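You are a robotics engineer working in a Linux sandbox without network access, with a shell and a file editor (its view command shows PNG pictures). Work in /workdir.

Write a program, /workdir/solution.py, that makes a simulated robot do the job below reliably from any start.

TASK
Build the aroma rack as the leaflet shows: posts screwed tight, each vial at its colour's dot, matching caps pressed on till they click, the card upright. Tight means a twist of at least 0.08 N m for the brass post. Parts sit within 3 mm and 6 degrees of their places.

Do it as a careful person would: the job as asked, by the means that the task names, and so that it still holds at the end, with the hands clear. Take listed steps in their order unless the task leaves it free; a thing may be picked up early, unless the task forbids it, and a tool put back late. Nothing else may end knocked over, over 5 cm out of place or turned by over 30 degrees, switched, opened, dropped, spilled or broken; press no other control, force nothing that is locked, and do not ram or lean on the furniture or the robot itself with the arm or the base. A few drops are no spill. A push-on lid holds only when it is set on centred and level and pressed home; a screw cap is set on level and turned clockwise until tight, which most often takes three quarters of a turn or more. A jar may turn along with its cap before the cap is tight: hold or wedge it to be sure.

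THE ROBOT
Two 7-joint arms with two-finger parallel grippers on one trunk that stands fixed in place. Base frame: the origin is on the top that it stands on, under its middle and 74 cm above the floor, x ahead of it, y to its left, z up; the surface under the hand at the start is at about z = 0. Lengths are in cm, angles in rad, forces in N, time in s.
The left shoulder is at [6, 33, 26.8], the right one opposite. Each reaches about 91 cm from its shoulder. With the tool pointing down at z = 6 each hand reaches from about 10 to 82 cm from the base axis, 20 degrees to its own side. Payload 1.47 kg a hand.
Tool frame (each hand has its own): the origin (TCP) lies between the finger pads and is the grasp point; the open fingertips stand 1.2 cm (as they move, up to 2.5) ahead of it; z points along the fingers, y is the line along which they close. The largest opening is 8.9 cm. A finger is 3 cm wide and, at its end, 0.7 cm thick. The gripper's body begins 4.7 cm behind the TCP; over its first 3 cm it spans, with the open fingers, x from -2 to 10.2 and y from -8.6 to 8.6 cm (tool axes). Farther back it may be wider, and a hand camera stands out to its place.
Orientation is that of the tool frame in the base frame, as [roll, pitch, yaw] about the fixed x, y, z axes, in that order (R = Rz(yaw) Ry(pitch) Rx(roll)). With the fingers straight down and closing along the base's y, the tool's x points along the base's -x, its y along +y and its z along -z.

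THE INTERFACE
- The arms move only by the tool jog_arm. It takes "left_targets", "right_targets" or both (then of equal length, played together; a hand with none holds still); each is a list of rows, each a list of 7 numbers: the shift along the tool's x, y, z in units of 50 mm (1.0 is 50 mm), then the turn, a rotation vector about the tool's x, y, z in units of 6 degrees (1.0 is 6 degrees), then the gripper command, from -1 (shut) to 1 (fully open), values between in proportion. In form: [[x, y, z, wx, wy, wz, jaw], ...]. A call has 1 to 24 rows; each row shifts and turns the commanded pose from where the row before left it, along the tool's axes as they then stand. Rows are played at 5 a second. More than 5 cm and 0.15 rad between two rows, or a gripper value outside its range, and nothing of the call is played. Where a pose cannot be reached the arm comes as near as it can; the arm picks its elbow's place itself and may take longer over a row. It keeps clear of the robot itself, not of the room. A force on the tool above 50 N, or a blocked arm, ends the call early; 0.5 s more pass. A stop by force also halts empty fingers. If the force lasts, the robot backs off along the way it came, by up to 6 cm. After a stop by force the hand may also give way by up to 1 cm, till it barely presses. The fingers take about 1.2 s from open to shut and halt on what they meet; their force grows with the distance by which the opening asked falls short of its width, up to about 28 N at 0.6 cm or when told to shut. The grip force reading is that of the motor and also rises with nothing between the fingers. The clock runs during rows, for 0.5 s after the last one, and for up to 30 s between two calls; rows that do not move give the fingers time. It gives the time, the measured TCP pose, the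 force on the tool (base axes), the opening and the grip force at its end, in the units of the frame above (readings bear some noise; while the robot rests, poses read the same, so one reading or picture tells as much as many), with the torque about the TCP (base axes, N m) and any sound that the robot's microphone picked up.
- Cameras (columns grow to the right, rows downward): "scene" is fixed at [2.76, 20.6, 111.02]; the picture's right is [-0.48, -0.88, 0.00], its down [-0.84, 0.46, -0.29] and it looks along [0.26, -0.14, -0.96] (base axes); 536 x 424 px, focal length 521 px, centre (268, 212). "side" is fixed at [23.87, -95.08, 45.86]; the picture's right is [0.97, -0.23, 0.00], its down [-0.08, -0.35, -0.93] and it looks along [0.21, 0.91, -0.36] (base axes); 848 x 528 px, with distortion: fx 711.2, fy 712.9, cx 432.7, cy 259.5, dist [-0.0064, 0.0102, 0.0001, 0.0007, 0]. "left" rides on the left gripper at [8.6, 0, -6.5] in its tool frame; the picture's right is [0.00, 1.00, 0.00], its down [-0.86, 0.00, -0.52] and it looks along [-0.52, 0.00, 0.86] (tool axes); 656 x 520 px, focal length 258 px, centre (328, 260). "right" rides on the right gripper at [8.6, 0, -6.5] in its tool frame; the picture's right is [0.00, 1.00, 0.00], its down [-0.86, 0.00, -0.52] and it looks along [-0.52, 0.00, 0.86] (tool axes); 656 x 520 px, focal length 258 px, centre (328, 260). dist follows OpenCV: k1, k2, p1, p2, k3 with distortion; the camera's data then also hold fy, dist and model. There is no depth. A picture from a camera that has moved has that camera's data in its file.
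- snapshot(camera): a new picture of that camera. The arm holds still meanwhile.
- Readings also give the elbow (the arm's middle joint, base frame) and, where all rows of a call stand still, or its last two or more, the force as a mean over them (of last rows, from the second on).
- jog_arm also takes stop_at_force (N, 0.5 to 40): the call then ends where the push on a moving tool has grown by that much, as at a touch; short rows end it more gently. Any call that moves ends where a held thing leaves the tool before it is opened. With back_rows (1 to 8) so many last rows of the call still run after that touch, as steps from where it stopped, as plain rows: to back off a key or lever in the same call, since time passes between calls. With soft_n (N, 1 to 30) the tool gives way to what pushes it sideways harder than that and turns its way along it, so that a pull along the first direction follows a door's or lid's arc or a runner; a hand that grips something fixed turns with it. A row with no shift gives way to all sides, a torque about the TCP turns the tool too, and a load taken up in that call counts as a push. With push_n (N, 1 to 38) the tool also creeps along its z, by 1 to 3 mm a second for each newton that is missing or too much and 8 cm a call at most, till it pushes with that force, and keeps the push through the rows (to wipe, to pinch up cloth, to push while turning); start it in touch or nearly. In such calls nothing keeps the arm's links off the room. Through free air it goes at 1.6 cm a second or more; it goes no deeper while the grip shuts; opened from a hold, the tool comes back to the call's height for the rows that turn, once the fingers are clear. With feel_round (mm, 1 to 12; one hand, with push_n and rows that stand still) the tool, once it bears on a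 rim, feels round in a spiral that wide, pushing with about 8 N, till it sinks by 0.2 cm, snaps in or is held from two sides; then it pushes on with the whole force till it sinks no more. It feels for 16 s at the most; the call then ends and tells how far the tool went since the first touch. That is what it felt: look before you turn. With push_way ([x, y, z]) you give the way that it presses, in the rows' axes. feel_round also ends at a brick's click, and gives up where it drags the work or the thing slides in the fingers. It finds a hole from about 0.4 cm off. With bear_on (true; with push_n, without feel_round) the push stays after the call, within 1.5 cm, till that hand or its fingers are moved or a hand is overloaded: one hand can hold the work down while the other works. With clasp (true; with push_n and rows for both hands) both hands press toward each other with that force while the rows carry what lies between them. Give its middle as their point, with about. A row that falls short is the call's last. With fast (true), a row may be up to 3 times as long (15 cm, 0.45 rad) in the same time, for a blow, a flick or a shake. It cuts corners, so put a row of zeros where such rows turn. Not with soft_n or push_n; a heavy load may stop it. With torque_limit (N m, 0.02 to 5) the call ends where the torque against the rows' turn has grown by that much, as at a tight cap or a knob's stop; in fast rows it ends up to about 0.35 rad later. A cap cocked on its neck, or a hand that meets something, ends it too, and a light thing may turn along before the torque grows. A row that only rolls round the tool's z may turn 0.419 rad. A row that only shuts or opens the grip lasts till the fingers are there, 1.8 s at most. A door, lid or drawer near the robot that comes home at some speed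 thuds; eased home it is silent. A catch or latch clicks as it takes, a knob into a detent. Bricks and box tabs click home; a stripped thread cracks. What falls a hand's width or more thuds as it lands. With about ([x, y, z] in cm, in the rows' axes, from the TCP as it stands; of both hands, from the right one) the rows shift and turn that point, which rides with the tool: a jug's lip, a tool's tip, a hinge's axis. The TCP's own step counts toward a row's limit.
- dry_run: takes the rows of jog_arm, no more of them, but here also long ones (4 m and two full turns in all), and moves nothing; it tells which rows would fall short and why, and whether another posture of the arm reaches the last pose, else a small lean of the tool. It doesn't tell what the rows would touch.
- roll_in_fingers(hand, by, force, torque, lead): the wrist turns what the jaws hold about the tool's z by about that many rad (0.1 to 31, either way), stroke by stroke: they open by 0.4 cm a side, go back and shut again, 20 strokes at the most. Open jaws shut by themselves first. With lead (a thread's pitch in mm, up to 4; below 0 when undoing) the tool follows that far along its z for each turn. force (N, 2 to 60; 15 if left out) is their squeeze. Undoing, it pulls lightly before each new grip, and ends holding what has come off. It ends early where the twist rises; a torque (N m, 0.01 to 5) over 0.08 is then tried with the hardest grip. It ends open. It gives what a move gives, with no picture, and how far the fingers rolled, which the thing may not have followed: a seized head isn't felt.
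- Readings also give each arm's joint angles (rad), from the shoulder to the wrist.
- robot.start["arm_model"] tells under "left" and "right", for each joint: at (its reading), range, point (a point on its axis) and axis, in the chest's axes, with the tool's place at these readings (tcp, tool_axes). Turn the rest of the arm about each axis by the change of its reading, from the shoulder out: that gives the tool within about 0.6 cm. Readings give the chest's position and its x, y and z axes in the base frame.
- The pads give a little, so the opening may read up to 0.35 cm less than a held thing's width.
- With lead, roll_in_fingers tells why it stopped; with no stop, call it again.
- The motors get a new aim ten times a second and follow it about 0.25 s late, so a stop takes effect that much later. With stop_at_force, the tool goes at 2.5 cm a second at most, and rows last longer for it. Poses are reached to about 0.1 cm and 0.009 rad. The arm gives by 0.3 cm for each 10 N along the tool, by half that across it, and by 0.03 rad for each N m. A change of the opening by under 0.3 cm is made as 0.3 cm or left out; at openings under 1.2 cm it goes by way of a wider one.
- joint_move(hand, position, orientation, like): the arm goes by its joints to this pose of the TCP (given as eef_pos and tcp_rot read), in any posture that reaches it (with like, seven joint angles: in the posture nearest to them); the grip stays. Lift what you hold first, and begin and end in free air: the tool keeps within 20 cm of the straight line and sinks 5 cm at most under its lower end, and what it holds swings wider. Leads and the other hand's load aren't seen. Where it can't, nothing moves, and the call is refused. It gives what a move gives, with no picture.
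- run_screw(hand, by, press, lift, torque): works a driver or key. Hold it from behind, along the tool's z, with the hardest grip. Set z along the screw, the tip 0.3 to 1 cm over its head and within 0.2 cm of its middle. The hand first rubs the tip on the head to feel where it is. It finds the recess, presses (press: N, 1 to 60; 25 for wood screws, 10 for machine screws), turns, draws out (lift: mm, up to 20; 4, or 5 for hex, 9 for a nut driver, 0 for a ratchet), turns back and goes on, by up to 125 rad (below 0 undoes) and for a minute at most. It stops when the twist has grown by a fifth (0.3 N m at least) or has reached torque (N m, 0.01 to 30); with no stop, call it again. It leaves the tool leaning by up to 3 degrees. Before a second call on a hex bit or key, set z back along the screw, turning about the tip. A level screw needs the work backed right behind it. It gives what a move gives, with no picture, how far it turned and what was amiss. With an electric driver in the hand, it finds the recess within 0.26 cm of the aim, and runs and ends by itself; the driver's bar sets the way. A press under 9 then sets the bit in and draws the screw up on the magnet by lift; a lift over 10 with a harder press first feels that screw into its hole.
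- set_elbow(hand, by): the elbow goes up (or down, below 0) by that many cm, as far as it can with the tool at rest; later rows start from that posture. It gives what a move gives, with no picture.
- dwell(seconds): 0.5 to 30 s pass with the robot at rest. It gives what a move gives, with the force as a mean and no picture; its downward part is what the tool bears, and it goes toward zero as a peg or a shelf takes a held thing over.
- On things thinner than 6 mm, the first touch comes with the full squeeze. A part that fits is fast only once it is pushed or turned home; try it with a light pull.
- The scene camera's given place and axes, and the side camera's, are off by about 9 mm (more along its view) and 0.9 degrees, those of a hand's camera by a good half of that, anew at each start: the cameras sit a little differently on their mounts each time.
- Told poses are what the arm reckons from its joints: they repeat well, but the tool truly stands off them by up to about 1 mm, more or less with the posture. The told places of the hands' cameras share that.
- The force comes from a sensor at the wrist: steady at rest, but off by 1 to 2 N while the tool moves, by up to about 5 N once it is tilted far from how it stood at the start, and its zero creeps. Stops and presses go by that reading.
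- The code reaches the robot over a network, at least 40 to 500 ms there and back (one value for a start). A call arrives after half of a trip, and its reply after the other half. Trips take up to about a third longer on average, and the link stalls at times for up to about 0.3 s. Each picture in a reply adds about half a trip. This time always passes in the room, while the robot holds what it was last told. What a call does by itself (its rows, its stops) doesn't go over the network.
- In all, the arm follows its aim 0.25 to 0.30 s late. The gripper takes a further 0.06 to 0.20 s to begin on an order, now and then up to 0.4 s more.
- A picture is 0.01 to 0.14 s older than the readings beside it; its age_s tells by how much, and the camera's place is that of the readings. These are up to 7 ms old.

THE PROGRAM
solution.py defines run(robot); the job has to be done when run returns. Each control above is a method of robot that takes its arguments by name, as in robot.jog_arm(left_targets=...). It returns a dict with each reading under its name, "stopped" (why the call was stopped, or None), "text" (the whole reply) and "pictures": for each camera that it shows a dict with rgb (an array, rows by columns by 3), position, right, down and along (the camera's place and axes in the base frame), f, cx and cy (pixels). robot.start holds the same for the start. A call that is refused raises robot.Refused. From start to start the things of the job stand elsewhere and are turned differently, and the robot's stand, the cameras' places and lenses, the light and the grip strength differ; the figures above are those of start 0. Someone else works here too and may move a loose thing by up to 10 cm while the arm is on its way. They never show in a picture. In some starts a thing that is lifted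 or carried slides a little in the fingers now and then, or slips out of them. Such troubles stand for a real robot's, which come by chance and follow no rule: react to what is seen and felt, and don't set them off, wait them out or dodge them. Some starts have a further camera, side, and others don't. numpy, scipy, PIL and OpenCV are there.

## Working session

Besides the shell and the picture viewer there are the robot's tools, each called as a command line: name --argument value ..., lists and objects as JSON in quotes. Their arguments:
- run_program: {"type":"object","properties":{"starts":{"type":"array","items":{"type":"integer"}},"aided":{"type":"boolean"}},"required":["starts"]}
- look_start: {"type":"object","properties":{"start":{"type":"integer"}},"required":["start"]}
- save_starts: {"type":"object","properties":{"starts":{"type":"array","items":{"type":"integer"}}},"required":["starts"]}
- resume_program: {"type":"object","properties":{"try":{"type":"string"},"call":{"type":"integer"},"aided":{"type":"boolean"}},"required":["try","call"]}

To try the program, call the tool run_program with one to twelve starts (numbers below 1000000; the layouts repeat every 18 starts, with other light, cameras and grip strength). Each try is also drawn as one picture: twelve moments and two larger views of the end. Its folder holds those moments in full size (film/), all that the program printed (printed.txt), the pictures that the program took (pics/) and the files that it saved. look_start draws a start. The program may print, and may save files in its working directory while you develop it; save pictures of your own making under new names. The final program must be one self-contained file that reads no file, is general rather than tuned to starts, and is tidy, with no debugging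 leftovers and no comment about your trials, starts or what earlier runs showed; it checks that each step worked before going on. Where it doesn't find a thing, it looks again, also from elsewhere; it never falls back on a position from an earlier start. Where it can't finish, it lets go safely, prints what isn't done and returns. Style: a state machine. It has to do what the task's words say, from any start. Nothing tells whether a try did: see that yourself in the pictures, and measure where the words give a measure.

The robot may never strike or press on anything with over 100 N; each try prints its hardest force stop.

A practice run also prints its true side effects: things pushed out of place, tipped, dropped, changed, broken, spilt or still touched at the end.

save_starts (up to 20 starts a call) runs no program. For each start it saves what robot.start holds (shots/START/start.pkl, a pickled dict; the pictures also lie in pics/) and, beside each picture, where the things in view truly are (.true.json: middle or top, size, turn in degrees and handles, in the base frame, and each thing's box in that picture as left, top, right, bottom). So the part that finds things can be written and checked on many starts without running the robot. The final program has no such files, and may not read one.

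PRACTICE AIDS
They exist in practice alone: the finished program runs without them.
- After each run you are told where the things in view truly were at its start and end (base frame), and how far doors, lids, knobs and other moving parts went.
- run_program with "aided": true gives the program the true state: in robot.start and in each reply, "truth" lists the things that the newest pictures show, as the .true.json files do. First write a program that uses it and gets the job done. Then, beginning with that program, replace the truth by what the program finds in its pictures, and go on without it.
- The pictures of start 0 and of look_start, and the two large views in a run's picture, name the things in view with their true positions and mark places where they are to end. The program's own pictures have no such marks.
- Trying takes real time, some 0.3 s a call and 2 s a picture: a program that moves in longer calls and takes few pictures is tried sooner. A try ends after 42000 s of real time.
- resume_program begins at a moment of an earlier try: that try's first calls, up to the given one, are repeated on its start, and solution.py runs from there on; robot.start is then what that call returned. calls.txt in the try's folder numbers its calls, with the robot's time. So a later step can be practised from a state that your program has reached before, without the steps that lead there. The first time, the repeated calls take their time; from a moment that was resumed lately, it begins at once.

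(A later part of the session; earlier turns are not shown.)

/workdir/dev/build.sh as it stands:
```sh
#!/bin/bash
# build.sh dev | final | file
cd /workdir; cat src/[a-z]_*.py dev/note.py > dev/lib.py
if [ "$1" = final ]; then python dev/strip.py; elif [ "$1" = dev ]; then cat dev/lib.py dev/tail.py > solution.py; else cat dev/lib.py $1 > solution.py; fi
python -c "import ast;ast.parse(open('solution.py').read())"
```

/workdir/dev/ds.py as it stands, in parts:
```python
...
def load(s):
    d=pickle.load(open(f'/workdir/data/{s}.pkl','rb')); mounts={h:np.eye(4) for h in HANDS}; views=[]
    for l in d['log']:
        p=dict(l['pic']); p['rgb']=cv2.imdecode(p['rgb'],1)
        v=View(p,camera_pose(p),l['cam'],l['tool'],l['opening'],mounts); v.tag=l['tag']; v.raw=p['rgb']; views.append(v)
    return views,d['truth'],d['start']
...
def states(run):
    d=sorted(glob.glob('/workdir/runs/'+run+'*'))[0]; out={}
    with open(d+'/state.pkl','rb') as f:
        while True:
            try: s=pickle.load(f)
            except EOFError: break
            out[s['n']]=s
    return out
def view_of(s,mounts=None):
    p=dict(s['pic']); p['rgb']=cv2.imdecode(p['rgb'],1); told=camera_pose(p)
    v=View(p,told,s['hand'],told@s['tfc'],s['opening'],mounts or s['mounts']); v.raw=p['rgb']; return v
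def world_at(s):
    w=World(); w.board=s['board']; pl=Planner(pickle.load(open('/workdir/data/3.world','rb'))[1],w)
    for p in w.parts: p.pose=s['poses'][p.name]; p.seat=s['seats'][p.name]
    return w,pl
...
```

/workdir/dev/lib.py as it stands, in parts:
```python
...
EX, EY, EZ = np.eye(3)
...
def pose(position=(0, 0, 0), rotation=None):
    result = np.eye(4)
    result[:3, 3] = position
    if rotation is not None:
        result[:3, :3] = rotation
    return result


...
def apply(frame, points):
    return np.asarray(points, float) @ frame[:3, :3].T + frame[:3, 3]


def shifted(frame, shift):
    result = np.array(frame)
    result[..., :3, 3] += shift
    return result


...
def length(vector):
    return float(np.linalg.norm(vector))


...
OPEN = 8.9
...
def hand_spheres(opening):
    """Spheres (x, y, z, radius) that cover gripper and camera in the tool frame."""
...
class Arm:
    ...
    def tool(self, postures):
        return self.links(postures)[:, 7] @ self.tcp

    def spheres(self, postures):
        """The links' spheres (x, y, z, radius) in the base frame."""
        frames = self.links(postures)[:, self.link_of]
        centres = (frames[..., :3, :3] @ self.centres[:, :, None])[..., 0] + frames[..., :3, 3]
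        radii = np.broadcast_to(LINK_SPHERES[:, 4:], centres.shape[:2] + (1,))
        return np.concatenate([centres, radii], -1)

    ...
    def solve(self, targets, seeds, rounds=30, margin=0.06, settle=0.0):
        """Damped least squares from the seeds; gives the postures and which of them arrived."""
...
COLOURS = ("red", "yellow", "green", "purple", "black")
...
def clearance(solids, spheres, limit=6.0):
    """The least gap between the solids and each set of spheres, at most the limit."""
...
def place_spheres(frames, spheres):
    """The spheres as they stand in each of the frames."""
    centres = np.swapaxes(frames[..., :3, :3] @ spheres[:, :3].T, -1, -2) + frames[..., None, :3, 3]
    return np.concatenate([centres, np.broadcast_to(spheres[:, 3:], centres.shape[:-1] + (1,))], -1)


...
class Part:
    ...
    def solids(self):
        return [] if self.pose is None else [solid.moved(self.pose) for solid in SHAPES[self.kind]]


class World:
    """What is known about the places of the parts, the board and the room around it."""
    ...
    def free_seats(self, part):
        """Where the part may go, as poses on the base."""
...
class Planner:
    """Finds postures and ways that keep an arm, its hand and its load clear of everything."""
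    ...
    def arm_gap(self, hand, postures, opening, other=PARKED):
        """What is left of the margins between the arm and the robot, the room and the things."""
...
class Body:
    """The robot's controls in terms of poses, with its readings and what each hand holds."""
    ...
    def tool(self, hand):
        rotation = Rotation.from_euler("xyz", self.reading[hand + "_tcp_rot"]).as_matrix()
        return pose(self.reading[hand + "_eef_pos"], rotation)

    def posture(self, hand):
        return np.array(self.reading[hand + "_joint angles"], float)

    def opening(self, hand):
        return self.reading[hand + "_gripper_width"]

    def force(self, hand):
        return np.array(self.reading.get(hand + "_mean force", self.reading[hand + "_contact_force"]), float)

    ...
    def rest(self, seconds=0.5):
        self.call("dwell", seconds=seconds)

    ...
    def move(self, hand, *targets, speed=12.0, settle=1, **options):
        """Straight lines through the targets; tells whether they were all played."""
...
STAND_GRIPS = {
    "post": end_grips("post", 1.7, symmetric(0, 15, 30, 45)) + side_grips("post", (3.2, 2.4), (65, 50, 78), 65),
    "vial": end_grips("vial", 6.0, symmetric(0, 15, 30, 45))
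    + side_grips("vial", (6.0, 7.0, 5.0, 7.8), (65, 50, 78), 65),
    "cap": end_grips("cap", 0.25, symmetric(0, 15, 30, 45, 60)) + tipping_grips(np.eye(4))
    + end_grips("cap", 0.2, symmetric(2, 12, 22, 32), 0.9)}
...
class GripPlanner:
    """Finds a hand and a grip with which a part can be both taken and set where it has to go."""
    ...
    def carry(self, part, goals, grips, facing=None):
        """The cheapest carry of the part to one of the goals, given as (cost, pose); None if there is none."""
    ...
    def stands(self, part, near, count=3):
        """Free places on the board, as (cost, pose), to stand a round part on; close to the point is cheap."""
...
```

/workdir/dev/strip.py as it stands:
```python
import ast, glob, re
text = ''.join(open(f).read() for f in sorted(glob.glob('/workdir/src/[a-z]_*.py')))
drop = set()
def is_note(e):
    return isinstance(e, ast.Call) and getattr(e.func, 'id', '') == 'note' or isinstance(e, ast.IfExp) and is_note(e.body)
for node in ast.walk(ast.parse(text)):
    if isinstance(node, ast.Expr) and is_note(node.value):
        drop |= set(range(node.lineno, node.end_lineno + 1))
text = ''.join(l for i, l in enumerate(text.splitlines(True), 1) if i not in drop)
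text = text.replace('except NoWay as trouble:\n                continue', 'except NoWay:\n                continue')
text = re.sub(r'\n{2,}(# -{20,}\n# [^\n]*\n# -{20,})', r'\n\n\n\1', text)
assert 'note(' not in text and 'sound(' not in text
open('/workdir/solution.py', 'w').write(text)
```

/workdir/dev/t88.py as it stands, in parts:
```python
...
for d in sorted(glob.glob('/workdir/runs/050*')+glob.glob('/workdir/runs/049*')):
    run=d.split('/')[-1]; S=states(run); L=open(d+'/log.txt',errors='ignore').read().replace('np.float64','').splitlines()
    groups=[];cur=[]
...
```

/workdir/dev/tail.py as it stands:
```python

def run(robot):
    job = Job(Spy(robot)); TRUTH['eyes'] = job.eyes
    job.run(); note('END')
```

```bash
cd /workdir; cp data/final_047.py solution.py; grep -av "^\[.*\] in hand" runs/051_start482/log.txt | sed 's/np.float64//g' | cut -c1-200 | head -70
```

```text
[19 34s p6] board 0.69 0.47 
[39 70s p12] board 0.90 0.49 
[79 134s p24] calibrated 0.75 12 [-0.02 -0.13  0.37 -0.06  0.15  0.1 ] [0.21 0.02 0.36 0.27 0.15 0.72] | err [ 0.04 -0.04 -0.52] tilt 0 est 0.1
[79 134s p24] confirm base 0.75 [0. 0. 0.] | err [ 0.04 -0.03 -0.52] tilt 0 est 0.1
[86 176s p26] confirm post 2 0.81 [-0. -0.  0.] | err [ 0.11 -0.03  0.13] tilt 105 est 104.4
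[86 176s p26] PLAN post 2 [[-1.    0.    0.  ] [32.45 17.07  1.69]] right 3.60 1.80 1.41 6.00 
[91 203s p27] confirm post 2 0.85 [ 0.05 -0.04  0.  ] | err [ 0.16 -0.07  0.13] tilt 105 est 104.4
[93 208s p27] touched [-0.   -0.03  0.94] right hand out of reach, approached as far as the arm can: row 3 (row 3: the arm would meet the robot's body; short by 1.0 cm and 0.0 rad) | right joints allo
[93 208s p27] TROUBLE take the post 2 could not be reached 
[103 226s p29] confirm post 2 0.81 [-0.  0. -0.] | err [ 0.11 -0.03  0.15] tilt 105 est 104.6
[111 249s p31] confirm post 2 0.83 [-0. -0.  0.] | err [0.11 0.02 0.06] tilt 105 est 105.1
[111 249s p31] PLAN post 2 [[-1.    0.    0.  ] [32.49 17.09  1.69]] right 4.48 2.40 1.25 6.00 
[116 280s p32] confirm post 2 0.86 [ 0.05 -0.08  0.  ] | err [ 0.16 -0.05  0.06] tilt 105 est 105.1
[119 286s p33] confirm post 2 0.84 [-0.01  0.01  0.02] | err [ 0.15 -0.04  0.09] tilt 105 est 105.1
[120 288s p33] grip 1.60 28.00 [-0.13 -0.38 -0.46] 
[129 303s p36] lowered (0.0, 0.0) [0.07 0.02 0.1 ] [-0.2 -0.6 -0.3] right joints allow a turn about the tool's z of: [5.76, -1.222] 
[132 307s p37] confirm post 2 0.89 [ 0.02 -0.05 -0.  ] | err [ 0.12 -0.1  -0.01] tilt 90 est 89.9
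[138 318s p39] confirm post 1 0.83 [-0. -0. -0.] | err [-0.03 -0.1  -0.04] tilt 90 est 90.1
[138 318s p39] PLAN post 1 [[  0.     1.     0.  ] [ 39.68 -17.7    1.69]] left 2.19 1.20 0.68 6.00 
[143 328s p40] confirm post 1 0.84 [0.01 0.06 0.02] | err [-0.02 -0.03 -0.03] tilt 90 est 90.3
[146 334s p41] confirm post 1 0.75 [0.01 0.   0.04] | err [-0.02 -0.03  0.01] tilt 90 est 90.3
[147 337s p41] grip 1.57 27.90 [-0.29  0.25 -0.01] 
[156 353s p44] lowered (0.0, 0.0) [-0.05 -0.05 -0.01] [-0.5  0.6  0.2] left joints allow a turn about the tool's z of: [6.283, -1.222] 
[159 357s p45] confirm post 1 0.81 [-0.01 -0.11  0.01] | err [-0.02 -0.01 -0.01] tilt 90 est 90.3
[165 368s p47] confirm post 1 0.85 [-0.  0. -0.] | err [-0.01 -0.    0.06] tilt 90 est 90.2
[165 368s p47] PLAN post 1 [[ -0.     0.     1.  ] [ 39.67 -14.9    0.9 ]] right 0.87 0.00 0.33 11.00 
[171 382s p48] confirm post 1 0.86 [ 0.01 -0.09  0.  ] | err [ 0.01 -0.09  0.06] tilt 90 est 90.3
[174 390s p49] confirm post 1 0.78 [0.   0.02 0.04] | err [ 0.01 -0.08  0.09] tilt 90 est 90.3
[176 393s p49] grip 1.60 27.30 [ 0.37  0.13 -0.35] 
[181 398s p51] REFUSED right from [ 0.67  0.03  0.01  2.24 -0.36  1.19 -0.69] like [ 1.46  0.83 -0.83  1.6  -0.14  1.84  2.37] at [ 40.24 -12.72  16.16] other [ 1.57  0.18 -1.63  0.69 -0.04  1.71  0.0
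[187 413s p52] lowered (0.0, 0.0) [ 0.07 -0.01 -0.  ] [-0.5  0.8  0.5] right joints allow a turn about the tool's z of: [1.396, -6.109] 
[190 417s p53] confirm post 1 0.76 [-0.02 -0.13 -0.  ] | err [ 0.06 -0.03  0.  ] tilt 0 est 0.1
[190 417s p53] PLAN post 1 seat right 0.54 0.00 0.27 11.80 
[194 425s p54] confirm post 1 0.80 [-0.08 -0.08 -0.  ] | err [-0.03 -0.11  0.  ] tilt 0 est 0.1
[197 434s p55] confirm post 1 0.76 [-0.04 -0.03  0.  ] | err [-0.07 -0.14  0.  ] tilt 0 est 0.0
[198 436s p55] grip 1.60 27.70 [-0.3  -0.31 -0.15] 
[205 445s p58] confirm base 0.83 [0.03 0.03 0.  ] | err [ 0.11 -0.12 -0.51] tilt 0 est 0.1
[207 448s p59] confirm base 0.79 [ 0.03 -0.    0.  ] | err [ 0.14 -0.12 -0.51] tilt 0 est 0.1
[209 453s p59] lowered (0.0, 0.0) [-0.01  0.06  0.36] [-0.2 -0.1  0.3] right joints allow a turn about the tool's z of: [5.585, -1.047] 
[210 515s p59] roll fingers rolled: 20.001 | strokes: 7 [-0.2  -0.08 -0.37] 
[211 549s p59] roll fingers rolled: 4.677 | strokes: 4 | stopped: the twist at the wrist rose to the torque asked for [-0.23 -0.07 -0.4 ] 
[215 557s p60] confirm base 0.85 [-0.14 -0.09  0.  ] | err [ 0.1  -0.11 -0.51] tilt 0 est 0.1
[215 557s p60] seated post 1 0.88 | err [ 0.14 -0.11  0.09] tilt 0 est 0.1
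[222 568s p62] confirm post 2 0.85 [ 0. -0. -0.] | err [ 0.07 -0.08  0.1 ] tilt 90 est 89.9
[222 568s p62] PLAN post 2 [[-0.    0.    1.  ] [41.77 -6.98  0.9 ]] right 2.45 0.60 0.97 11.53 
[225 575s p63] confirm post 2 0.88 [-0.05  0.09  0.  ] | err [ 0.02 -0.01  0.1 ] tilt 90 est 89.9
[227 583s p63] touched [-0.03 -0.    1.93] right joints allow a turn about the tool's z of: [0.873, -5.236] 
[227 583s p63] TROUBLE take the post 2 could not be reached 
[235 596s p65] confirm post 2 0.89 [-0.  0.  0.] | err [ 0.08 -0.02  0.19] tilt 90 est 90.0
[242 604s p67] confirm post 2 0.85 [0. 0. 0.] | err [ 0.05 -0.09  0.05] tilt 90 est 90.0
[242 604s p67] PLAN post 2 [[-1.    0.    0.  ] [32.54 17.    1.69]] left 0.54 0.00 0.27 11.58 
[247 617s p68] confirm post 2 0.85 [-0.13  0.13 -0.01] | err [-0.08  0.03  0.05] tilt 90 est 89.9
[250 626s p69] confirm post 2 0.82 [-0.02  0.01  0.01] | err [-0.1   0.03  0.06] tilt 90 est 90.0
[252 629s p69] grip 1.60 27.70 [-0.33  0.41  0.35] 
[261 644s p72] lowered (0.0, 0.0) [0.05 0.04 0.05] [-0.6  0.8  0.7] left joints allow a turn about the tool's z of: [3.84, -2.618] 
[264 648s p73] confirm post 2 0.84 [-0.    0.01 -0.01] | err [-0.06  0.   -0.01] tilt 90 est 89.9
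[270 660s p75] confirm post 2 0.87 [-0.   -0.    0.01] | err [-0.04  0.01  0.09] tilt 90 est 89.8
[270 660s p75] PLAN post 2 [[-1.    0.    0.  ] [32.42 17.15  1.69]] left 0.54 0.00 0.27 11.54 
[273 667s p76] confirm post 2 0.85 [ 0.02  0.01 -0.01] | err [-0.01  0.02  0.09] tilt 90 est 89.7
[276 676s p77] confirm post 2 0.81 [-0.04 -0.01  0.03] | err [-0.05 -0.    0.1 ] tilt 90 est 90.2
[277 678s p77] grip 1.57 28.50 [-0.25  0.44  0.34] 
[286 693s p80] lowered (0.0, 0.0) [ 0.03 -0.    0.1 ] [0.1 0.1 0. ] left joints allow a turn about the tool's z of: [4.363, -2.618] 
[289 697s p81] confirm post 2 0.84 [-0.06 -0.04 -0.01] | err [-0.04  0.01 -0.01] tilt 90 est 89.8
[295 708s p83] confirm post 2 0.89 [-0. -0.  0.] | err [0.01 0.03 0.05] tilt 90 est 89.8
[295 708s p83] PLAN post 2 [[-1.    0.    0.  ] [32.35 17.19  1.69]] left 0.54 0.00 0.27 11.59 
[298 716s p84] confirm post 2 0.84 [-0.01 -0.   -0.01] | err [-0.01  0.02  0.04] tilt 90 est 89.7
[301 724s p85] confirm post 2 0.82 [-0.02 -0.    0.02] | err [-0.03  0.02  0.05] tilt 90 est 90.0
[303 728s p85] grip 1.57 27.70 [-0.2   0.38  0.31] 
[312 743s p88] lowered (0.0, 0.0) [0.01 0.   0.04] [-0.4  0.5  0.4] left joints allow a turn about the tool's z of: [4.363, -2.618] 
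[315 747s p89] confirm post 2 0.83 [-0.02 -0.09 -0.  ] | err [-0.07  0.01 -0.01] tilt 90 est 90.0
```

```bash
cd /workdir; grep -aE "TROUBLE|PLAN|PUSH|DROP|FOUND|detect|seek" runs/051_start480/log.txt | sed 's/np.float64//g' | cut -c1-190 | tail -42
```

```text
[90 171s p26] PLAN post 1 [[-0.   -0.    1.  ] [35.73  7.17  0.9 ]] right 3.01 1.50 1.18 6.00 
[115 212s p32] PLAN post 1 seat right 0.54 0.00 0.27 6.00 
[148 367s p41] PLAN post 2 [[-1.    0.    0.  ] [36.64  7.23  1.69]] right 0.54 0.00 0.27 6.00 
[175 410s p49] PLAN post 2 [[-0.   -0.    1.  ] [33.88  7.24  0.9 ]] left 1.22 0.30 0.40 6.00 
[200 448s p55] PLAN post 2 seat left 0.62 0.00 0.27 6.00 
[226 588s p62] PLAN rail seat right 0.56 0.00 0.27 6.00 
[252 630s p70] PLAN red vial seat right 0.54 0.00 0.27 12.44 
[273 668s p77] PLAN yellow vial seat right 0.55 0.00 0.27 12.38 
[294 708s p84] PLAN green vial seat right 0.55 0.00 0.27 12.41 
[320 761s p92] PLAN purple vial seat right 1.34 0.75 0.31 6.00 
[342 800s p99] PLAN black vial seat left 0.57 0.00 0.29 6.00 
[361 834s p103] DROP vial [29.36 20.37  6.  ] [(array([ 0.91, 27.06,  5.79]), 162.0, 0)] 
[361 834s p103] TROUBLE insert the black vial has slipped out of the fingers 
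[367 841s p105] detect black vial 0.36 [15.1  29.23  2.41] | err [-18.26  13.02  -4.07] tilt 0 est 98.1
[370 848s p106] detect black vial 0.78 [30.7  20.21  0.92] | err [ 0.02 -0.01 -0.03] tilt 0 est 0.3
[370 848s p106] PLAN black vial seat left 0.57 0.00 0.28 6.00 
[386 871s p110] DROP vial [28.6  20.77  6.  ] [(array([ 4.73, 30.83,  2.09]), 128.0, 90)] 
[386 871s p110] TROUBLE insert the black vial has slipped out of the fingers 
[392 878s p112] detect black vial 0.72 [30.62 20.96  2.  ] | err [-0.07 -0.05  0.02] tilt 90 est 88.5
[398 889s p114] PLAN black vial [[-0.   -0.    1.  ] [33.81  5.17  0.9 ]] left 1.74 0.82 0.41 6.00 
[418 919s p120] PLAN black vial seat left 0.55 0.00 0.27 6.00 
[435 950s p124] DROP vial [31.4  23.55  6.  ] [(array([17.42, 58.99,  1.18]), 65.0, 90)] 
[435 950s p124] TROUBLE insert the black vial has slipped out of the fingers 
[441 959s p126] detect black vial 0.34 [32.42 22.43  9.35] | err [-13.25 -32.33   4.29] tilt 90 est 142.7
[444 966s p127] detect black vial 0.27 [44.14 12.37  4.84] | err [ -1.23 -43.85   1.54] tilt 90 est 115.7
[462 996s p133] detect black vial 0.42 [46.51 48.14  6.72] | err [ 2.02 -2.25  1.86] tilt 90 est 139.0
[468 1009s p135] detect black vial 0.38 [43.88 53.15  3.44] | err [ 1.01 -0.52  0.38] tilt 90 est 112.5
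[474 1019s p137] detect black vial 0.43 [42.   54.4   1.18] | err [-0.63  0.32  0.  ] tilt 90 est 89.8
[482 1038s p139] detect black vial 0.47 [44.08 52.37  5.35] | err [ 0.8  -0.74  1.3 ] tilt 90 est 125.9
[489 1048s p141] detect black vial 0.62 [51.62 50.13  1.24] | err [ 0.12 -0.05  0.03] tilt 90 est 90.1
[496 1058s p143] PUSH black vial left 2.43 [-3.99  0.32  0.  ] 
[518 1097s p148] PUSH black vial left 2.83 [-4.   -0.03  0.  ] 
[541 1138s p153] PUSH black vial left 3.35 [-3.99 -0.25  0.  ] 
[550 1160s p154] TROUBLE choose the black vial could not be fitted 
```

```bash
cd /workdir; grep -aE "^ ?22[5-8]\b" runs/051_start482/calls.txt | cut -c1-400; cat dev/bycall.py; cat dev/ds.py; ls runs/051_start482 | head
```

```text
225 578.0 s jog_arm
226 583.0 s jog_arm
227 584.2 s jog_arm
228 586.6 s jog_arm
import cv2,glob,numpy as np,sys
d=glob.glob('/workdir/runs/'+sys.argv[1]+'*')[0]
f=sorted(glob.glob(d+'/pics/*.png'),key=lambda x:int(x.split('/')[-1].split('_')[0])); f=[x for x in f if not x.split('/')[-1].startswith('000')]
snaps=[int(l.split()[0]) for l in open(d+'/calls.txt') if 'snapshot' in l]
ims=[]
for a in sys.argv[2:]:
    im=cv2.imread(f[snaps.index(int(a))]); cv2.putText(im,a,(5,20),0,0.7,(0,0,255),2); ims.append(im)
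n=2 if len(ims) in (2,4) else 3 if len(ims)>1 else 1
while len(ims)%n: ims.append(ims[0]*0)
cv2.imwrite('/workdir/v/a.png',np.vstack([np.hstack(ims[i:i+n]) for i in range(0,len(ims),n)])); print(len(f),len(snaps))
import sys,pickle,time; sys.path.insert(0,'/workdir/dev')
from lib import *
from viz import tile
np.set_printoptions(precision=2,suppress=True,linewidth=220)
ALL=list(range(18))+[108,115]
def load(s):
    d=pickle.load(open(f'/workdir/data/{s}.pkl','rb')); mounts={h:np.eye(4) for h in HANDS}; views=[]
    for l in d['log']:
        p=dict(l['pic']); p['rgb']=cv2.imdecode(p['rgb'],1)
        v=View(p,camera_pose(p),l['cam'],l['tool'],l['opening'],mounts); v.tag=l['tag']; v.raw=p['rgb']; views.append(v)
    return views,d['truth'],d['start']
def get(truth,name): return [t for t in truth if name in t['name']]
def draw(v,items,scale=2,crop=None,hiders=()):
    im=cv2.resize(np.ascontiguousarray(v.raw[:,:,::-1]),None,fx=scale,fy=scale,interpolation=cv2.INTER_CUBIC)
    allp=[]
    for o,f in items:
        P,T=o.seen(f,v,hiders)
        for u in v.project(P):
            allp.append(u); cv2.circle(im,tuple(np.round(((u+0.5)*scale-0.5)*16).astype(int)),14,(0,255,0),-1,cv2.LINE_AA,4)
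    if crop is not None:
        c=(v.project(np.array(crop[0],float))+0.5)*scale
        im=cv2.getRectSubPix(im,(crop[1],crop[1] if len(crop)<3 else crop[2]),tuple(map(float,np.round(c))))
    return im
def vortho(v,frame,xr,yr,res=0.02,grid=1):
    import viz
    return viz.ortho(v.raw,frame[:3,3],frame[:3,0],frame[:3,1],xr,yr,res,grid,pr=v.project)
def loadcal(s):
    views,truth,start=load(s); m,F=pickle.load(open(f'/workdir/data/{s}.cal','rb')); views[0].mounts.update(m)
    w=World(); b=get(truth,'board')[0]; w.board=flat_pose(*b['centre'][:2],0,(b['yaw']+90)*DEG); w.base.pose=F
    return views,truth,w,start
import glob
def states(run):
    d=sorted(glob.glob('/workdir/runs/'+run+'*'))[0]; out={}
    with open(d+'/state.pkl','rb') as f:
        while True:
            try: s=pickle.load(f)
            except EOFError: break
            out[s['n']]=s
    return out
def view_of(s,mounts=None):
    p=dict(s['pic']); p['rgb']=cv2.imdecode(p['rgb'],1); told=camera_pose(p)
    v=View(p,told,s['hand'],told@s['tfc'],s['opening'],mounts or s['mounts']); v.raw=p['rgb']; return v
def world_at(s):
    w=World(); w.board=s['board']; pl=Planner(pickle.load(open('/workdir/data/3.world','rb'))[1],w)
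    for p in w.parts: p.pose=s['poses'][p.name]; p.seat=s['seats'][p.name]
    return w,pl
def eyes_of(w):
    e=Eyes.__new__(Eyes); e.world=w; return e
def tname(p): return {'vial': NAMES.get(p.colour), 'cap': p.colour}.get(p.kind, p.kind)
def terr(p,truth):
    ts=[t for t in truth if tname(p) in t['name']]
    if p.pose is None or not ts: return None
    c=middle_of(p); t=min(ts,key=lambda t:length(c-t['centre'])); return c-t['centre'],tilt(p.pose)/DEG-t['tilt']
calls.txt
film
film.png
log.txt
pics
printed.txt
solution.py
state.pkl
```

```bash
cd /workdir; for r in 475 489; do echo == $r; grep -aE "TROUBLE|PLAN|PUSH|DROP|END|sunk|sidled|righted" runs/051_start$r/log.txt | sed 's/np.float64//g; s/right joints allow.*//; s/left joints allow.*//' | awk '/END/{f=1} f' | cut -c1-170 | tail -42; done
```

```text
== 475
[789 1669s p227] END 
[804 1698s p231] DROP 0.99 [ 28.57 -26.56  11.83] [([33.7, -29.2, 2.6], -112.0, 107, [0.9, 4.3])] 
[810 1708s p233] PLAN card seat right 2.41 0.00 1.21 9.01 
[837 1768s p239] sidled [-0.07  0.    0.94] [ 0.  -0.3 -1.3] 
[839 1772s p239] righted [-0.09 -0.01  0.92] [-0.9 -0.1  2. ] 
[840 1774s p239] sunk [-0.08 -0.02 -0.  ] [-0.5 -0.4 -0.6] 
[843 1778s p240] TROUBLE verify the card leans in its slot 
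[893 1860s p252] END True 
[908 1889s p256] DROP 0.77 [ 32.62 -31.94   9.97] [([37.8, -37.7, 1.0], 19.0, 90, [0.9, 1.2])] 
[914 1900s p258] PLAN card seat right 2.01 0.00 0.80 6.00 
[940 1957s p264] sidled [-0.16 -0.08  0.66] [-0.5 -0.8 -1.7] 
[942 1961s p264] righted [-0.07 -0.05  0.5 ] [ 0.5  0.3 -1.6] 
[943 1963s p264] sunk [-0.07 -0.09  0.02] [-0.5 -0.6 -0.8] 
[955 1982s p267] END True 
[970 2014s p271] DROP 0.76 [ 30.53 -30.1   10.71] [([35.7, -25.4, 2.2], -7.0, 89, [0.9, 3.5])] 
[978 2028s p273] PUSH card right -2.89 [7. 0. 0.] 
[994 2072s p276] PLAN card [[ -0.    -1.     0.  ] [ 43.67 -14.22   1.05]] right 3.22 0.00 2.45 13.08 
[1003 2102s p278] TROUBLE take the card is not between the fingers 
[1012 2116s p280] PUSH card left -2.49 [4. 0. 0.] 
[1029 2162s p283] PUSH card right -1.94 [4. 0. 0.] 
[1046 2210s p286] PUSH card left -2.25 [ 3.46 -2.    0.  ] 
[1062 2256s p289] PUSH card left -1.24 [5.5  9.53 0.  ] 
[1079 2304s p292] PUSH card right -1.03 [ 3.46 -2.    0.  ] 
[1095 2349s p295] TROUBLE choose the card could not be fitted 
[1096 2358s p295] END False 
== 489
[551 1355s p157] END 
[567 1393s p161] DROP 0.01 [ 39.97 -25.68   7.94] [([39.7, -25.3, 6.6], 89.0, 0, [2.1, 11.1])] 
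[573 1405s p163] PLAN card seat right 0.58 0.00 0.28 6.00 
[631 1517s p177] END True 
[645 1546s p181] DROP 0.07 [ 39.45 -25.82   8.82] [([34.1, -25.8, 1.0], -90.0, 90, [0.9, 1.2])] 
[651 1557s p183] PLAN card seat left 1.71 0.00 0.44 6.00 
[678 1619s p189] sidled [ 0.03 -0.02  0.65] [-0.9  3.5  0.5] 
[680 1623s p189] righted [ 0.1  -0.01  0.63] [-1.   1.8  0. ] 
[681 1625s p189] sunk [0.08 0.05 0.04] [-0.9  1.8  0.5] 
[684 1630s p190] TROUBLE verify the card leans in its slot 
[753 1755s p205] END True 
[768 1788s p209] DROP 0.42 [ 32.72 -19.89  10.29] [([27.0, -19.4, 1.0], 95.0, 90, [0.9, 1.2])] 
[774 1798s p211] PLAN card [[  1.     0.     0.  ] [ 32.28 -13.85   1.05]] left 1.14 0.60 0.27 6.12 
[796 1846s p217] PLAN card seat left 1.67 0.00 0.39 6.00 
[819 1894s p223] sidled [0.03 0.01 0.64] [-0.8  2.7 -0.1] 
[821 1898s p223] righted [ 0.08 -0.01  0.55] [-0.8  2.1 -0.4] 
[822 1900s p223] sunk [0.11 0.01 0.04] [-1.   2.7  0.4] 
[833 1921s p226] END True 
[848 1952s p230] DROP 0.00 [ 40.34 -25.85   5.19] [([43.7, -25.7, 1.7], 90.0, 102, [0.6, 2.7])] 
[875 2007s p239] TROUBLE push the card cannot be gripped 
[876 2022s p239] END False 
```

```bash
cd /workdir; grep -ahE "sunk|does not go down" runs/051*/log.txt | cut -c1-100; python dev/bycall.py 051_start482 224 232; cp v/a.png v/b.png; cd dev; python - <<'E'
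from ds import *
S=states('051_start482'); 
for n in (63,64):
    s=S[n]; print(n,s['hand'],view_of(s).tool, s['opening'])
w,pl=world_at(S[62]); G=GripPlanner(pl); p=w.posts[1]; w.dots=list(COLOURS)
c=G.carry(p,G.stands(p,(p.pose[:3,3]+apply(w.base.pose,w.free_seats(p)[0][:3,3]))/2),STAND_GRIPS['post'])
print(c.hand,c.cost,c.grip.opening,c.pick.tool)
print(p.pose)
sp=place_spheres(c.pick.tool,hand_spheres(c.grip.opening))
for q in w.parts:
    if q is not p: print(q.name, clearance(q.solids(),sp[None])[0].round(2))
print(pl.arm_gap(c.hand,c.pick.posture[None],c.grip.opening))
arm=pl.arms[c.hand]; q,_=arm.solve(c.pick.tool[None],c.pick.posture,20); print(q, pl.arm_gap(c.hand,q,c.grip.opening))
for q_ in w.parts:
    if q_ is not p: print(q_.name, clearance(q_.solids(),arm.spheres(q))[0].round(2))
E
```

```text
[910 1773s p244] sunk [-0.09  0.27  0.03] [-0.2 -2.   1.9] left joints allow a turn about the tool's
[1055 2001s p277] sunk [ 0.57 -0.07 -0.02] [-0.4 -1.7  1.4] left joints allow a turn about the tool'
[1119 2103s p293] sunk [-0.04  0.25 -0.04] [-0.3 -1.4  1.5] left joints allow a turn about the tool'
[840 1774s p239] sunk [-0.08 -0.02 -0.  ] [-0.5 -0.4 -0.6] right joints allow a turn about the tool'
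[943 1963s p264] sunk [-0.07 -0.09  0.02] [-0.5 -0.6 -0.8] right joints allow a turn about the tool'
[776 1618s p221] sunk [ 0.62 -0.12 -0.32] [-1.2  1.1  0.9] left joints allow a turn about the tool's
[813 1693s p230] sunk [-0.53  0.13  0.94] [-1.8  0.8  1.4] right joints allow a turn about the tool'
[813 1693s p230] TROUBLE insert the card does not go down to its place 
[860 1776s p240] sunk [-0.15  0.1  -0.07] [-1.6  1.   1.2] right joints allow a turn about the tool'
[925 1899s p256] sunk [-0.07 -0.03 -0.03] [-1.5  1.6  2. ] left joints allow a turn about the tool's
[1050 2112s p289] sunk [-0.23  0.53  0.  ] [-1.1  1.5  0.7] right joints allow a turn about the tool
[1090 2190s p299] sunk [-0.62  0.32  0.95] [-1.3  1.6  0.8] right joints allow a turn about the tool
[1090 2190s p299] TROUBLE insert the card does not go down to its place 
[1142 2293s p308] sunk [-0.19  0.24 -0.05] [-1.2  1.5  1. ] right joints allow a turn about the tool
[1223 2440s p329] sunk [-0.01 -0.01 -0.06] [-1.4  2.1  1.4] left joints allow a turn about the tool'
[681 1625s p189] sunk [0.08 0.05 0.04] [-0.9  1.8  0.5] left joints allow a turn about the tool's z 
[822 1900s p223] sunk [0.11 0.01 0.04] [-1.   2.7  0.4] left joints allow a turn about the tool's z 
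63 right [[ 0.77 -0.02  0.64 28.69]
 [-0.01 -1.   -0.02 17.06]
 [ 0.64  0.   -0.77 15.64]
 [ 0.    0.    0.    1.  ]] 8.88
64 right [[ 0.97  0.    0.26 23.26]
 [ 0.   -1.   -0.   17.11]
 [ 0.26  0.   -0.97  8.31]
 [ 0.    0.    0.    1.  ]] 8.88
right 2.254359400690724 3.18 [[ 0.77 -0.02  0.64 28.75]
 [-0.02 -1.   -0.02 17.13]
 [ 0.64 -0.   -0.77  3.94]
 [ 0.    0.    0.    1.  ]]
[[-0.   -0.02 -1.   32.52]
 [ 0.   -1.    0.02 17.04]
 [-1.    0.    0.    1.69]
 [ 0.    0.    0.    1.  ]]
base 3.22
post 1 0.31
rail 4.52
red vial 1.29
yellow vial 6.0
green vial 6.0
purple vial 6.0
black vial 6.0
red cap 6.0
yellow cap 6.0
green cap 6.0
purple cap 6.0
black cap 6.0
card 6.0
[2.06]
[[ 1.38  0.54 -0.04  1.99 -1.06  0.78  2.22]] [2.1]
base 6.0
post 1 4.53
rail 6.0
red vial 6.0
yellow vial 6.0
green vial 6.0
purple vial 6.0
black vial 6.0
red cap 6.0
yellow cap 6.0
green cap 6.0
purple cap 6.0
black cap 6.0
card 6.0Traceback (most recent call last):
  File "/workdir/dev/bycall.py", line 7, in <module>
    im=cv2.imread(f[snaps.index(int(a))]); cv2.putText(im,a,(5,20),0,0.7,(0,0,255),2); ims.append(im)
                    ~~~~~~~~~~~^^^^^^^^
ValueError: 232 is not in list
```

View /workdir/v/b.png

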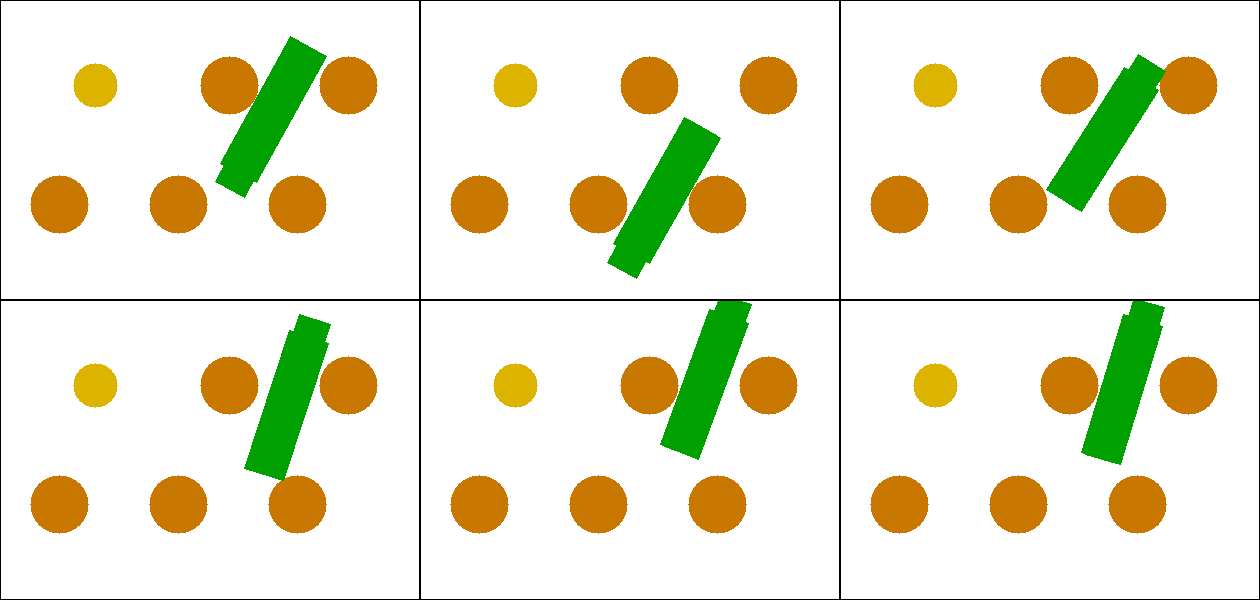

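```bash
cd /workdir/dev; python - <<'E'
from ds import *
import json
st=pickle.load(open('/workdir/shots/0/start.pkl','rb')) if os.path.exists('/workdir/shots/0/start.pkl') else None
p=st['pictures']['side']; print(p.keys())
im=cv2.resize(np.ascontiguousarray(np.array(p['rgb'])[:,:,::-1]),None,fx=3,fy=3,interpolation=cv2.INTER_CUBIC)
R=np.array([p['right'],p['down'],p['along']],float); o=np.array(p['position'],float)
tool=pose(st['right_eef_pos'],Rotation.from_euler('xyz',st['right_tcp_rot']).as_matrix())
w=World(); pl=Planner(st,w)
sp=np.vstack([place_spheres(tool,hand_spheres(OPEN)), pl.arms['right'].spheres(np.array([st['right_joint angles']]))[0][-6:]])
raw=im.copy(); U=[]
for x,y,z,r in sp:
    c=R@(np.array([x,y,z])-o); u=np.array([p['cx']+p['f']*c[0]/c[2],p['cy']+p['f']*c[1]/c[2]])*3; U.append(u)
    cv2.circle(im,tuple(u.astype(int)),int(3*p['f']*r/c[2]),(0,255,0),1,cv2.LINE_AA)
c=np.mean(U,0).astype(int); sl=np.s_[max(0,c[1]-520):c[1]+200,c[0]-300:c[0]+300]
cv2.imwrite('/workdir/v/a.png',np.hstack([raw[sl],im[sl]]))
E
```

```text
dict_keys(['position', 'right', 'down', 'along', 'f', 'cx', 'cy', 'fy', 'dist', 'model', 'age_s', 'rgb'])
```

View /workdir/v/a.png

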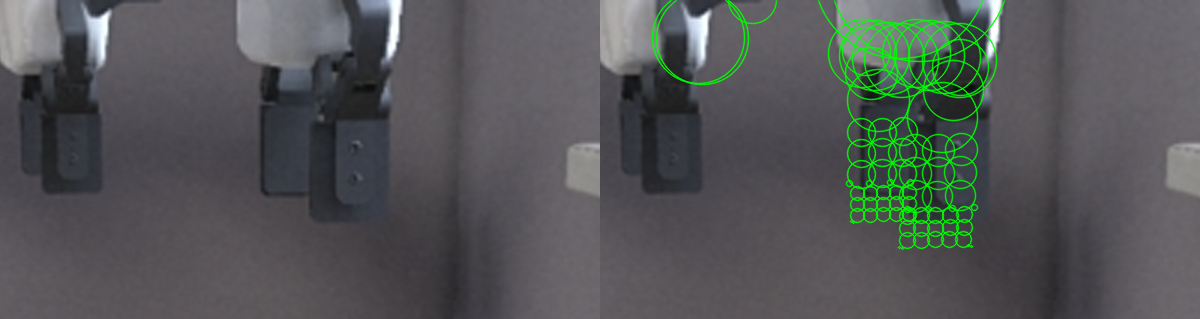

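```bash
cd /workdir; ls runs/051_start482/film; python - <<'E'
import cv2,glob
f=sorted(glob.glob('/workdir/runs/051_start482/film/*'))
print([cv2.imread(x).shape for x in f][:3])
E
```

```text
00_0s.png
01_39s.png
02_62s.png
03_99s.png
04_167s.png
05_248s.png
06_318s.png
07_440s.png
08_684s.png
09_896s.png
10_996s.png
11_1141s.png
[(400, 640, 3), (400, 640, 3), (400, 640, 3)]
```

View /workdir/runs/051_start482/film.png

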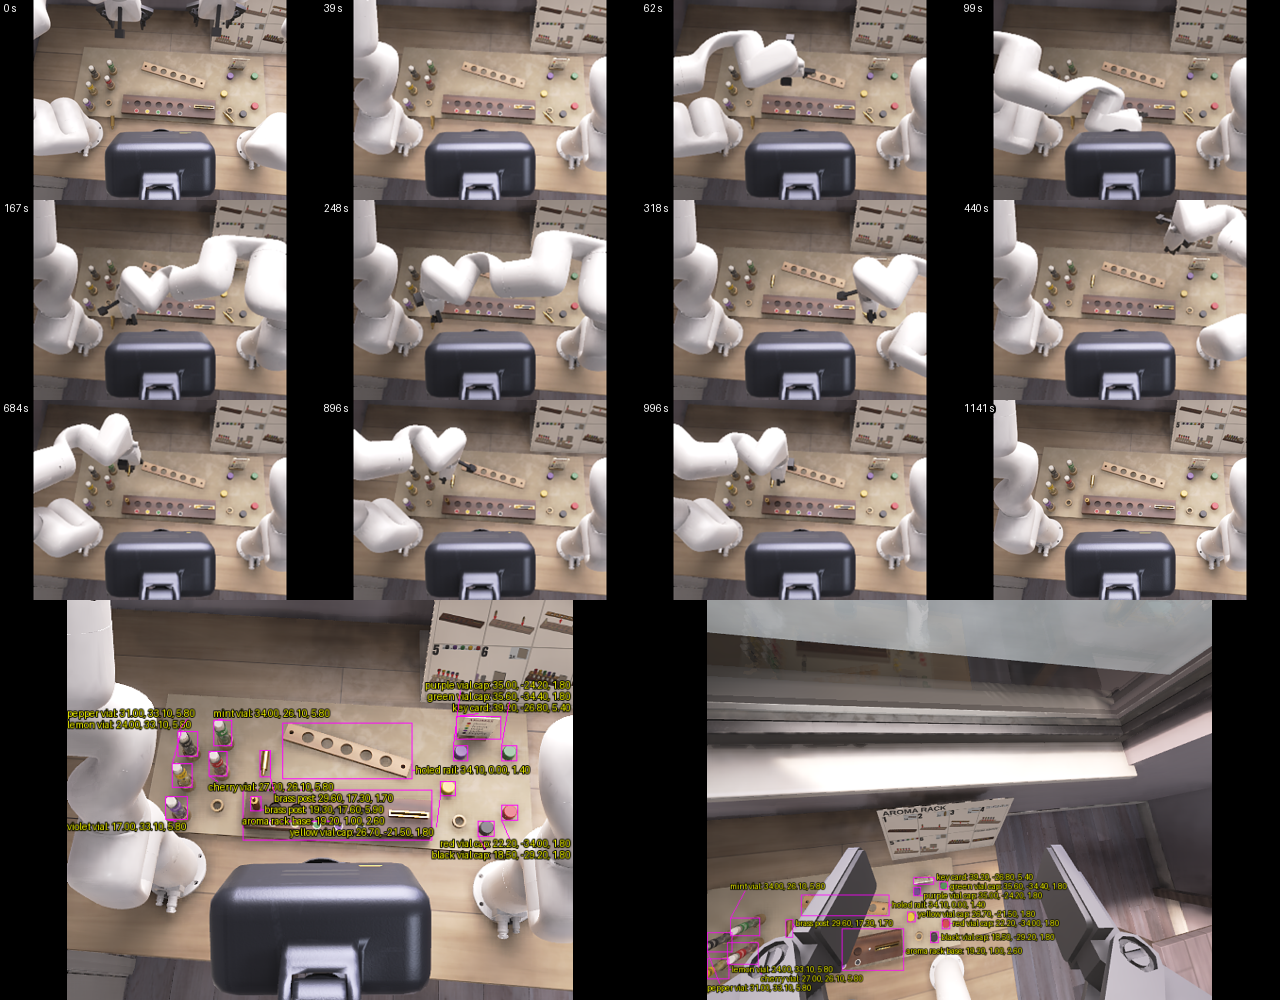

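```bash
cd /workdir; cat > dev/p17.py <<'E'

def run(robot):
    class P: pass
    b = Body(robot, P()); hand = 'right'; b.jaw[hand] = 3.18
    def show(tag):
        r = b.reading; R = b.tool(hand)[:3, :3]
        print(tag, b.tool(hand)[:3, 3], 'F', b.force(hand), 'T', np.array(r['right_ft_torque']), 'open', b.opening(hand), b.posture(hand), r['stopped'])
    show('start'); print(b.tool(hand)); b.rest(1.0); show('rest')
    goal = shifted(b.aim[hand], (3.94 - b.aim[hand][2, 3]) * EZ)
    b.move(hand, goal, stop_at_force=5); show('down'); b.rest(1.0); show('rest')
    for k in range(6):
        b.move(hand, shifted(b.aim[hand], -0.15 * EZ), speed=1, settle=3); b.rest(0.5); show('creep')
        if length(b.force(hand)) > 18: break
    for c in ('scene', 'side', 'right', 'left'):
        try: robot.snapshot(camera=c)
        except Exception as e: print(e)
E
dev/build.sh dev/p17.py; grep -aE "^22[3-7] " runs/051_start482/calls.txt
```

```text
223 575.4 s jog_arm
224 575.7 s snapshot
225 578.0 s jog_arm
226 583.0 s jog_arm
227 584.2 s jog_arm
```

resume_program --try "051_start482" --call 226

```text
start 482: the program ran to its end; ended at 606 s after 19 calls; force stops 0; side effects: aroma post1 is still touched; picture: runs/052_start482/film.png
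truly, at the start (base frame, cm): aroma rack base middle [19.3, 1.1, 2.6], turned -90.0 degrees; holed rail middle [34.1, 0.0, 1.4], turned 75.0 degrees; cherry vial middle [27.0, 26.1, 5.8], turned -90.0 degrees; lemon vial middle [24.0, 33.1, 5.8], turned -90.0 degrees; mint vial middle [34.0, 26.1, 5.8], turned -90.0 degrees; violet vial middle [17.0, 33.1, 5.8], turned -90.0 degrees; pepper vial middle [31.0, 33.1, 5.8], turned -90.0 degrees; key card middle [39.2, -26.8, 5.4], turned -90.0 degrees; brass post middle [11.3, 23.4, 1.1], turned -180.0 degrees; brass post middle [16.9, -23.2, 1.7], turned 51.0 degrees; red vial cap middle [22.2, -34.0, 1.8], turned 1.0 degrees; yellow vial cap middle [26.7, -21.5, 1.8], turned 62.0 degrees; green vial cap middle [35.6, -34.4, 1.8], turned -47.0 degrees; purple vial cap middle [35.0, -24.2, 1.8], turned -173.0 degrees; black vial cap middle [18.5, -29.2, 1.8], turned 46.0 degrees; beige work board middle [29.6, 1.1, 1.6], turned -90.0 degrees
truly, at the end (base frame, cm): aroma rack base middle [19.3, 1.0, 2.6], turned -90.0 degrees; holed rail middle [34.1, 0.1, 1.4], turned 75.0 degrees; cherry vial middle [27.0, 26.1, 5.8], turned -90.0 degrees; lemon vial middle [24.0, 33.1, 5.8], turned -90.0 degrees; mint vial middle [34.0, 26.2, 5.8], turned -90.0 degrees; violet vial middle [17.0, 33.1, 5.8], turned -90.0 degrees; pepper vial middle [31.0, 33.1, 5.8], turned -90.0 degrees; key card middle [39.2, -26.8, 5.4], turned -90.0 degrees; brass post middle [29.6, 17.2, 1.7], turned 89.0 degrees; brass post middle [19.5, 17.6, 5.9], turned -134.0 degrees; red vial cap middle [22.2, -34.0, 1.8], turned 1.0 degrees; yellow vial cap middle [26.7, -21.5, 1.8], turned 62.0 degrees; green vial cap middle [35.6, -34.3,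 1.8], turned -47.0 degrees; purple vial cap middle [35.0, -24.1, 1.8], turned -173.0 degrees; black vial cap middle [18.5, -29.2, 1.8], turned 46.0 degrees; beige work board middle [29.6, 1.1, 1.6], turned -90.0 degrees
start [28.66 17.2   5.87] F [-0.6 -0.4  1.3] T [0.05 0.06 0.03] open 3.16 [ 1.36  0.49 -0.02  2.   -1.04  0.8   2.17] stopped in row 5 (right hand): the force on the tool changed by as much as was asked; the commanded pose now lies on the row's line, as far along as the tool got
[[ 0.77 -0.02  0.64 28.66]
 [-0.01 -1.   -0.01 17.2 ]
 [ 0.64 -0.   -0.77  5.87]
 [ 0.    0.    0.    1.  ]]
rest [28.65 17.21  5.87] F [-0.5  -0.32  1.19] T [0.03 0.07 0.02] open 3.16 [ 1.36  0.49 -0.02  2.   -1.04  0.8   2.18] None
down [28.61 17.23  5.82] F [-0.9 -0.5  1. ] T [0.06 0.03 0.03] open 3.16 [ 1.36  0.49 -0.01  2.   -1.04  0.8   2.17] stopped in row 1 (right hand): the force on the tool changed by as much as was asked; the commanded pose now lies on the row's line, as far along as the tool got
rest [28.62 17.22  5.84] F [-1.21 -0.52  1.45] T [0.04 0.09 0.05] open 3.16 [ 1.36  0.49 -0.01  2.   -1.04  0.8   2.18] None
creep [28.6  17.23  5.79] F [-0.69 -0.27  2.87] T [0.03 0.2  0.01] open 3.16 [ 1.36  0.49 -0.01  2.   -1.04  0.8   2.17] None
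creep [28.6  17.27  5.74] F [-1.63 -1.01  5.36] T [0.05 0.42 0.07] open 3.16 [ 1.35  0.49 -0.01  2.   -1.04  0.79  2.17] None
creep [28.58 17.31  5.7 ] F [-1.83 -2.38  7.95] T [0.12 0.64 0.22] open 3.16 [ 1.35  0.49 -0.01  2.   -1.03  0.79  2.17] None
creep [28.54 17.36  5.63] F [-1.95 -2.46  9.23] T [0.14 0.72 0.25] open 3.16 [ 1.35  0.49 -0.01  2.   -1.03  0.79  2.17] None
creep [28.53 17.36  5.58] F [-1.79 -2.05 10.68] T [0.12 0.89 0.19] open 3.16 [ 1.35  0.49 -0.01  2.   -1.03  0.78  2.17] None
creep [28.51 17.45  5.53] F [-2.88 -3.51 13.19] T [0.15 1.1  0.29] open 3.16 [ 1.34  0.49 -0.01  2.   -1.03  0.77  2.16] None
```

```bash
cd /workdir; cp data/final_047.py solution.py; ls runs/052_start482/pics | tail -8; python - <<'E'
import glob,os
for d in sorted(glob.glob('/workdir/shots/*'))[:40]:
    print(os.path.basename(d), end=' ')
E
```

```text
284_scene.json
284_scene.png
285_side.json
285_side.png
286_right.json
286_right.png
287_left.json
287_left.png
0 1 10 100 101 102 103 104 105 106 107 108 109 11 110 111 112 113 114 115 116 117 12 13 14 15 16 17 2 3 4 5 6 7 8 9 
```

```bash
cd /workdir/dev; cat > t89.py <<'E'
from ds import *
import json
st=pickle.load(open('/workdir/shots/0/start.pkl','rb')); w=World(); pl=Planner(st,w)
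tool=pose((28.51,17.45,5.53),Rotation.from_matrix([[.77,-.02,.64],[-.01,-1,-.01],[.64,0,-.77]]).as_matrix())
q=np.array([[1.34,0.49,-0.01,2.,-1.03,0.77,2.16]])
out=[]
for name in ('285_side','284_scene'):
    p=json.load(open(f'/workdir/runs/052_start482/pics/{name}.json')); k=5
    im=cv2.resize(cv2.imread(f'/workdir/runs/052_start482/pics/{name}.png'),None,fx=k,fy=k,interpolation=cv2.INTER_CUBIC)
    R=np.array([p['right'],p['down'],p['along']],float); o=np.array(p['position'],float)
    sp=np.vstack([place_spheres(tool,hand_spheres(3.16))]); sp=sp[sp[:,3]>0.6]
    raw=im.copy(); U=[]
    for x,y,z,r in sp:
        c=R@(np.array([x,y,z])-o); u=np.array([p['cx']+p['f']*c[0]/c[2],p['cy']+p['f']*c[1]/c[2]])*k; U.append(u)
        cv2.circle(im,tuple(u.astype(int)),int(k*p['f']*r/c[2]),(0,255,0),1,cv2.LINE_AA)
    c=np.mean(U,0).astype(int); sl=np.s_[max(0,c[1]-400):c[1]+200,max(0,c[0]-400):max(0,c[0]-400)+650]
    out.append(np.hstack([raw[sl],im[sl]]))
cv2.imwrite('/workdir/v/a.png',np.vstack(out))
E
python t89.py
```

```text
(no output)
```

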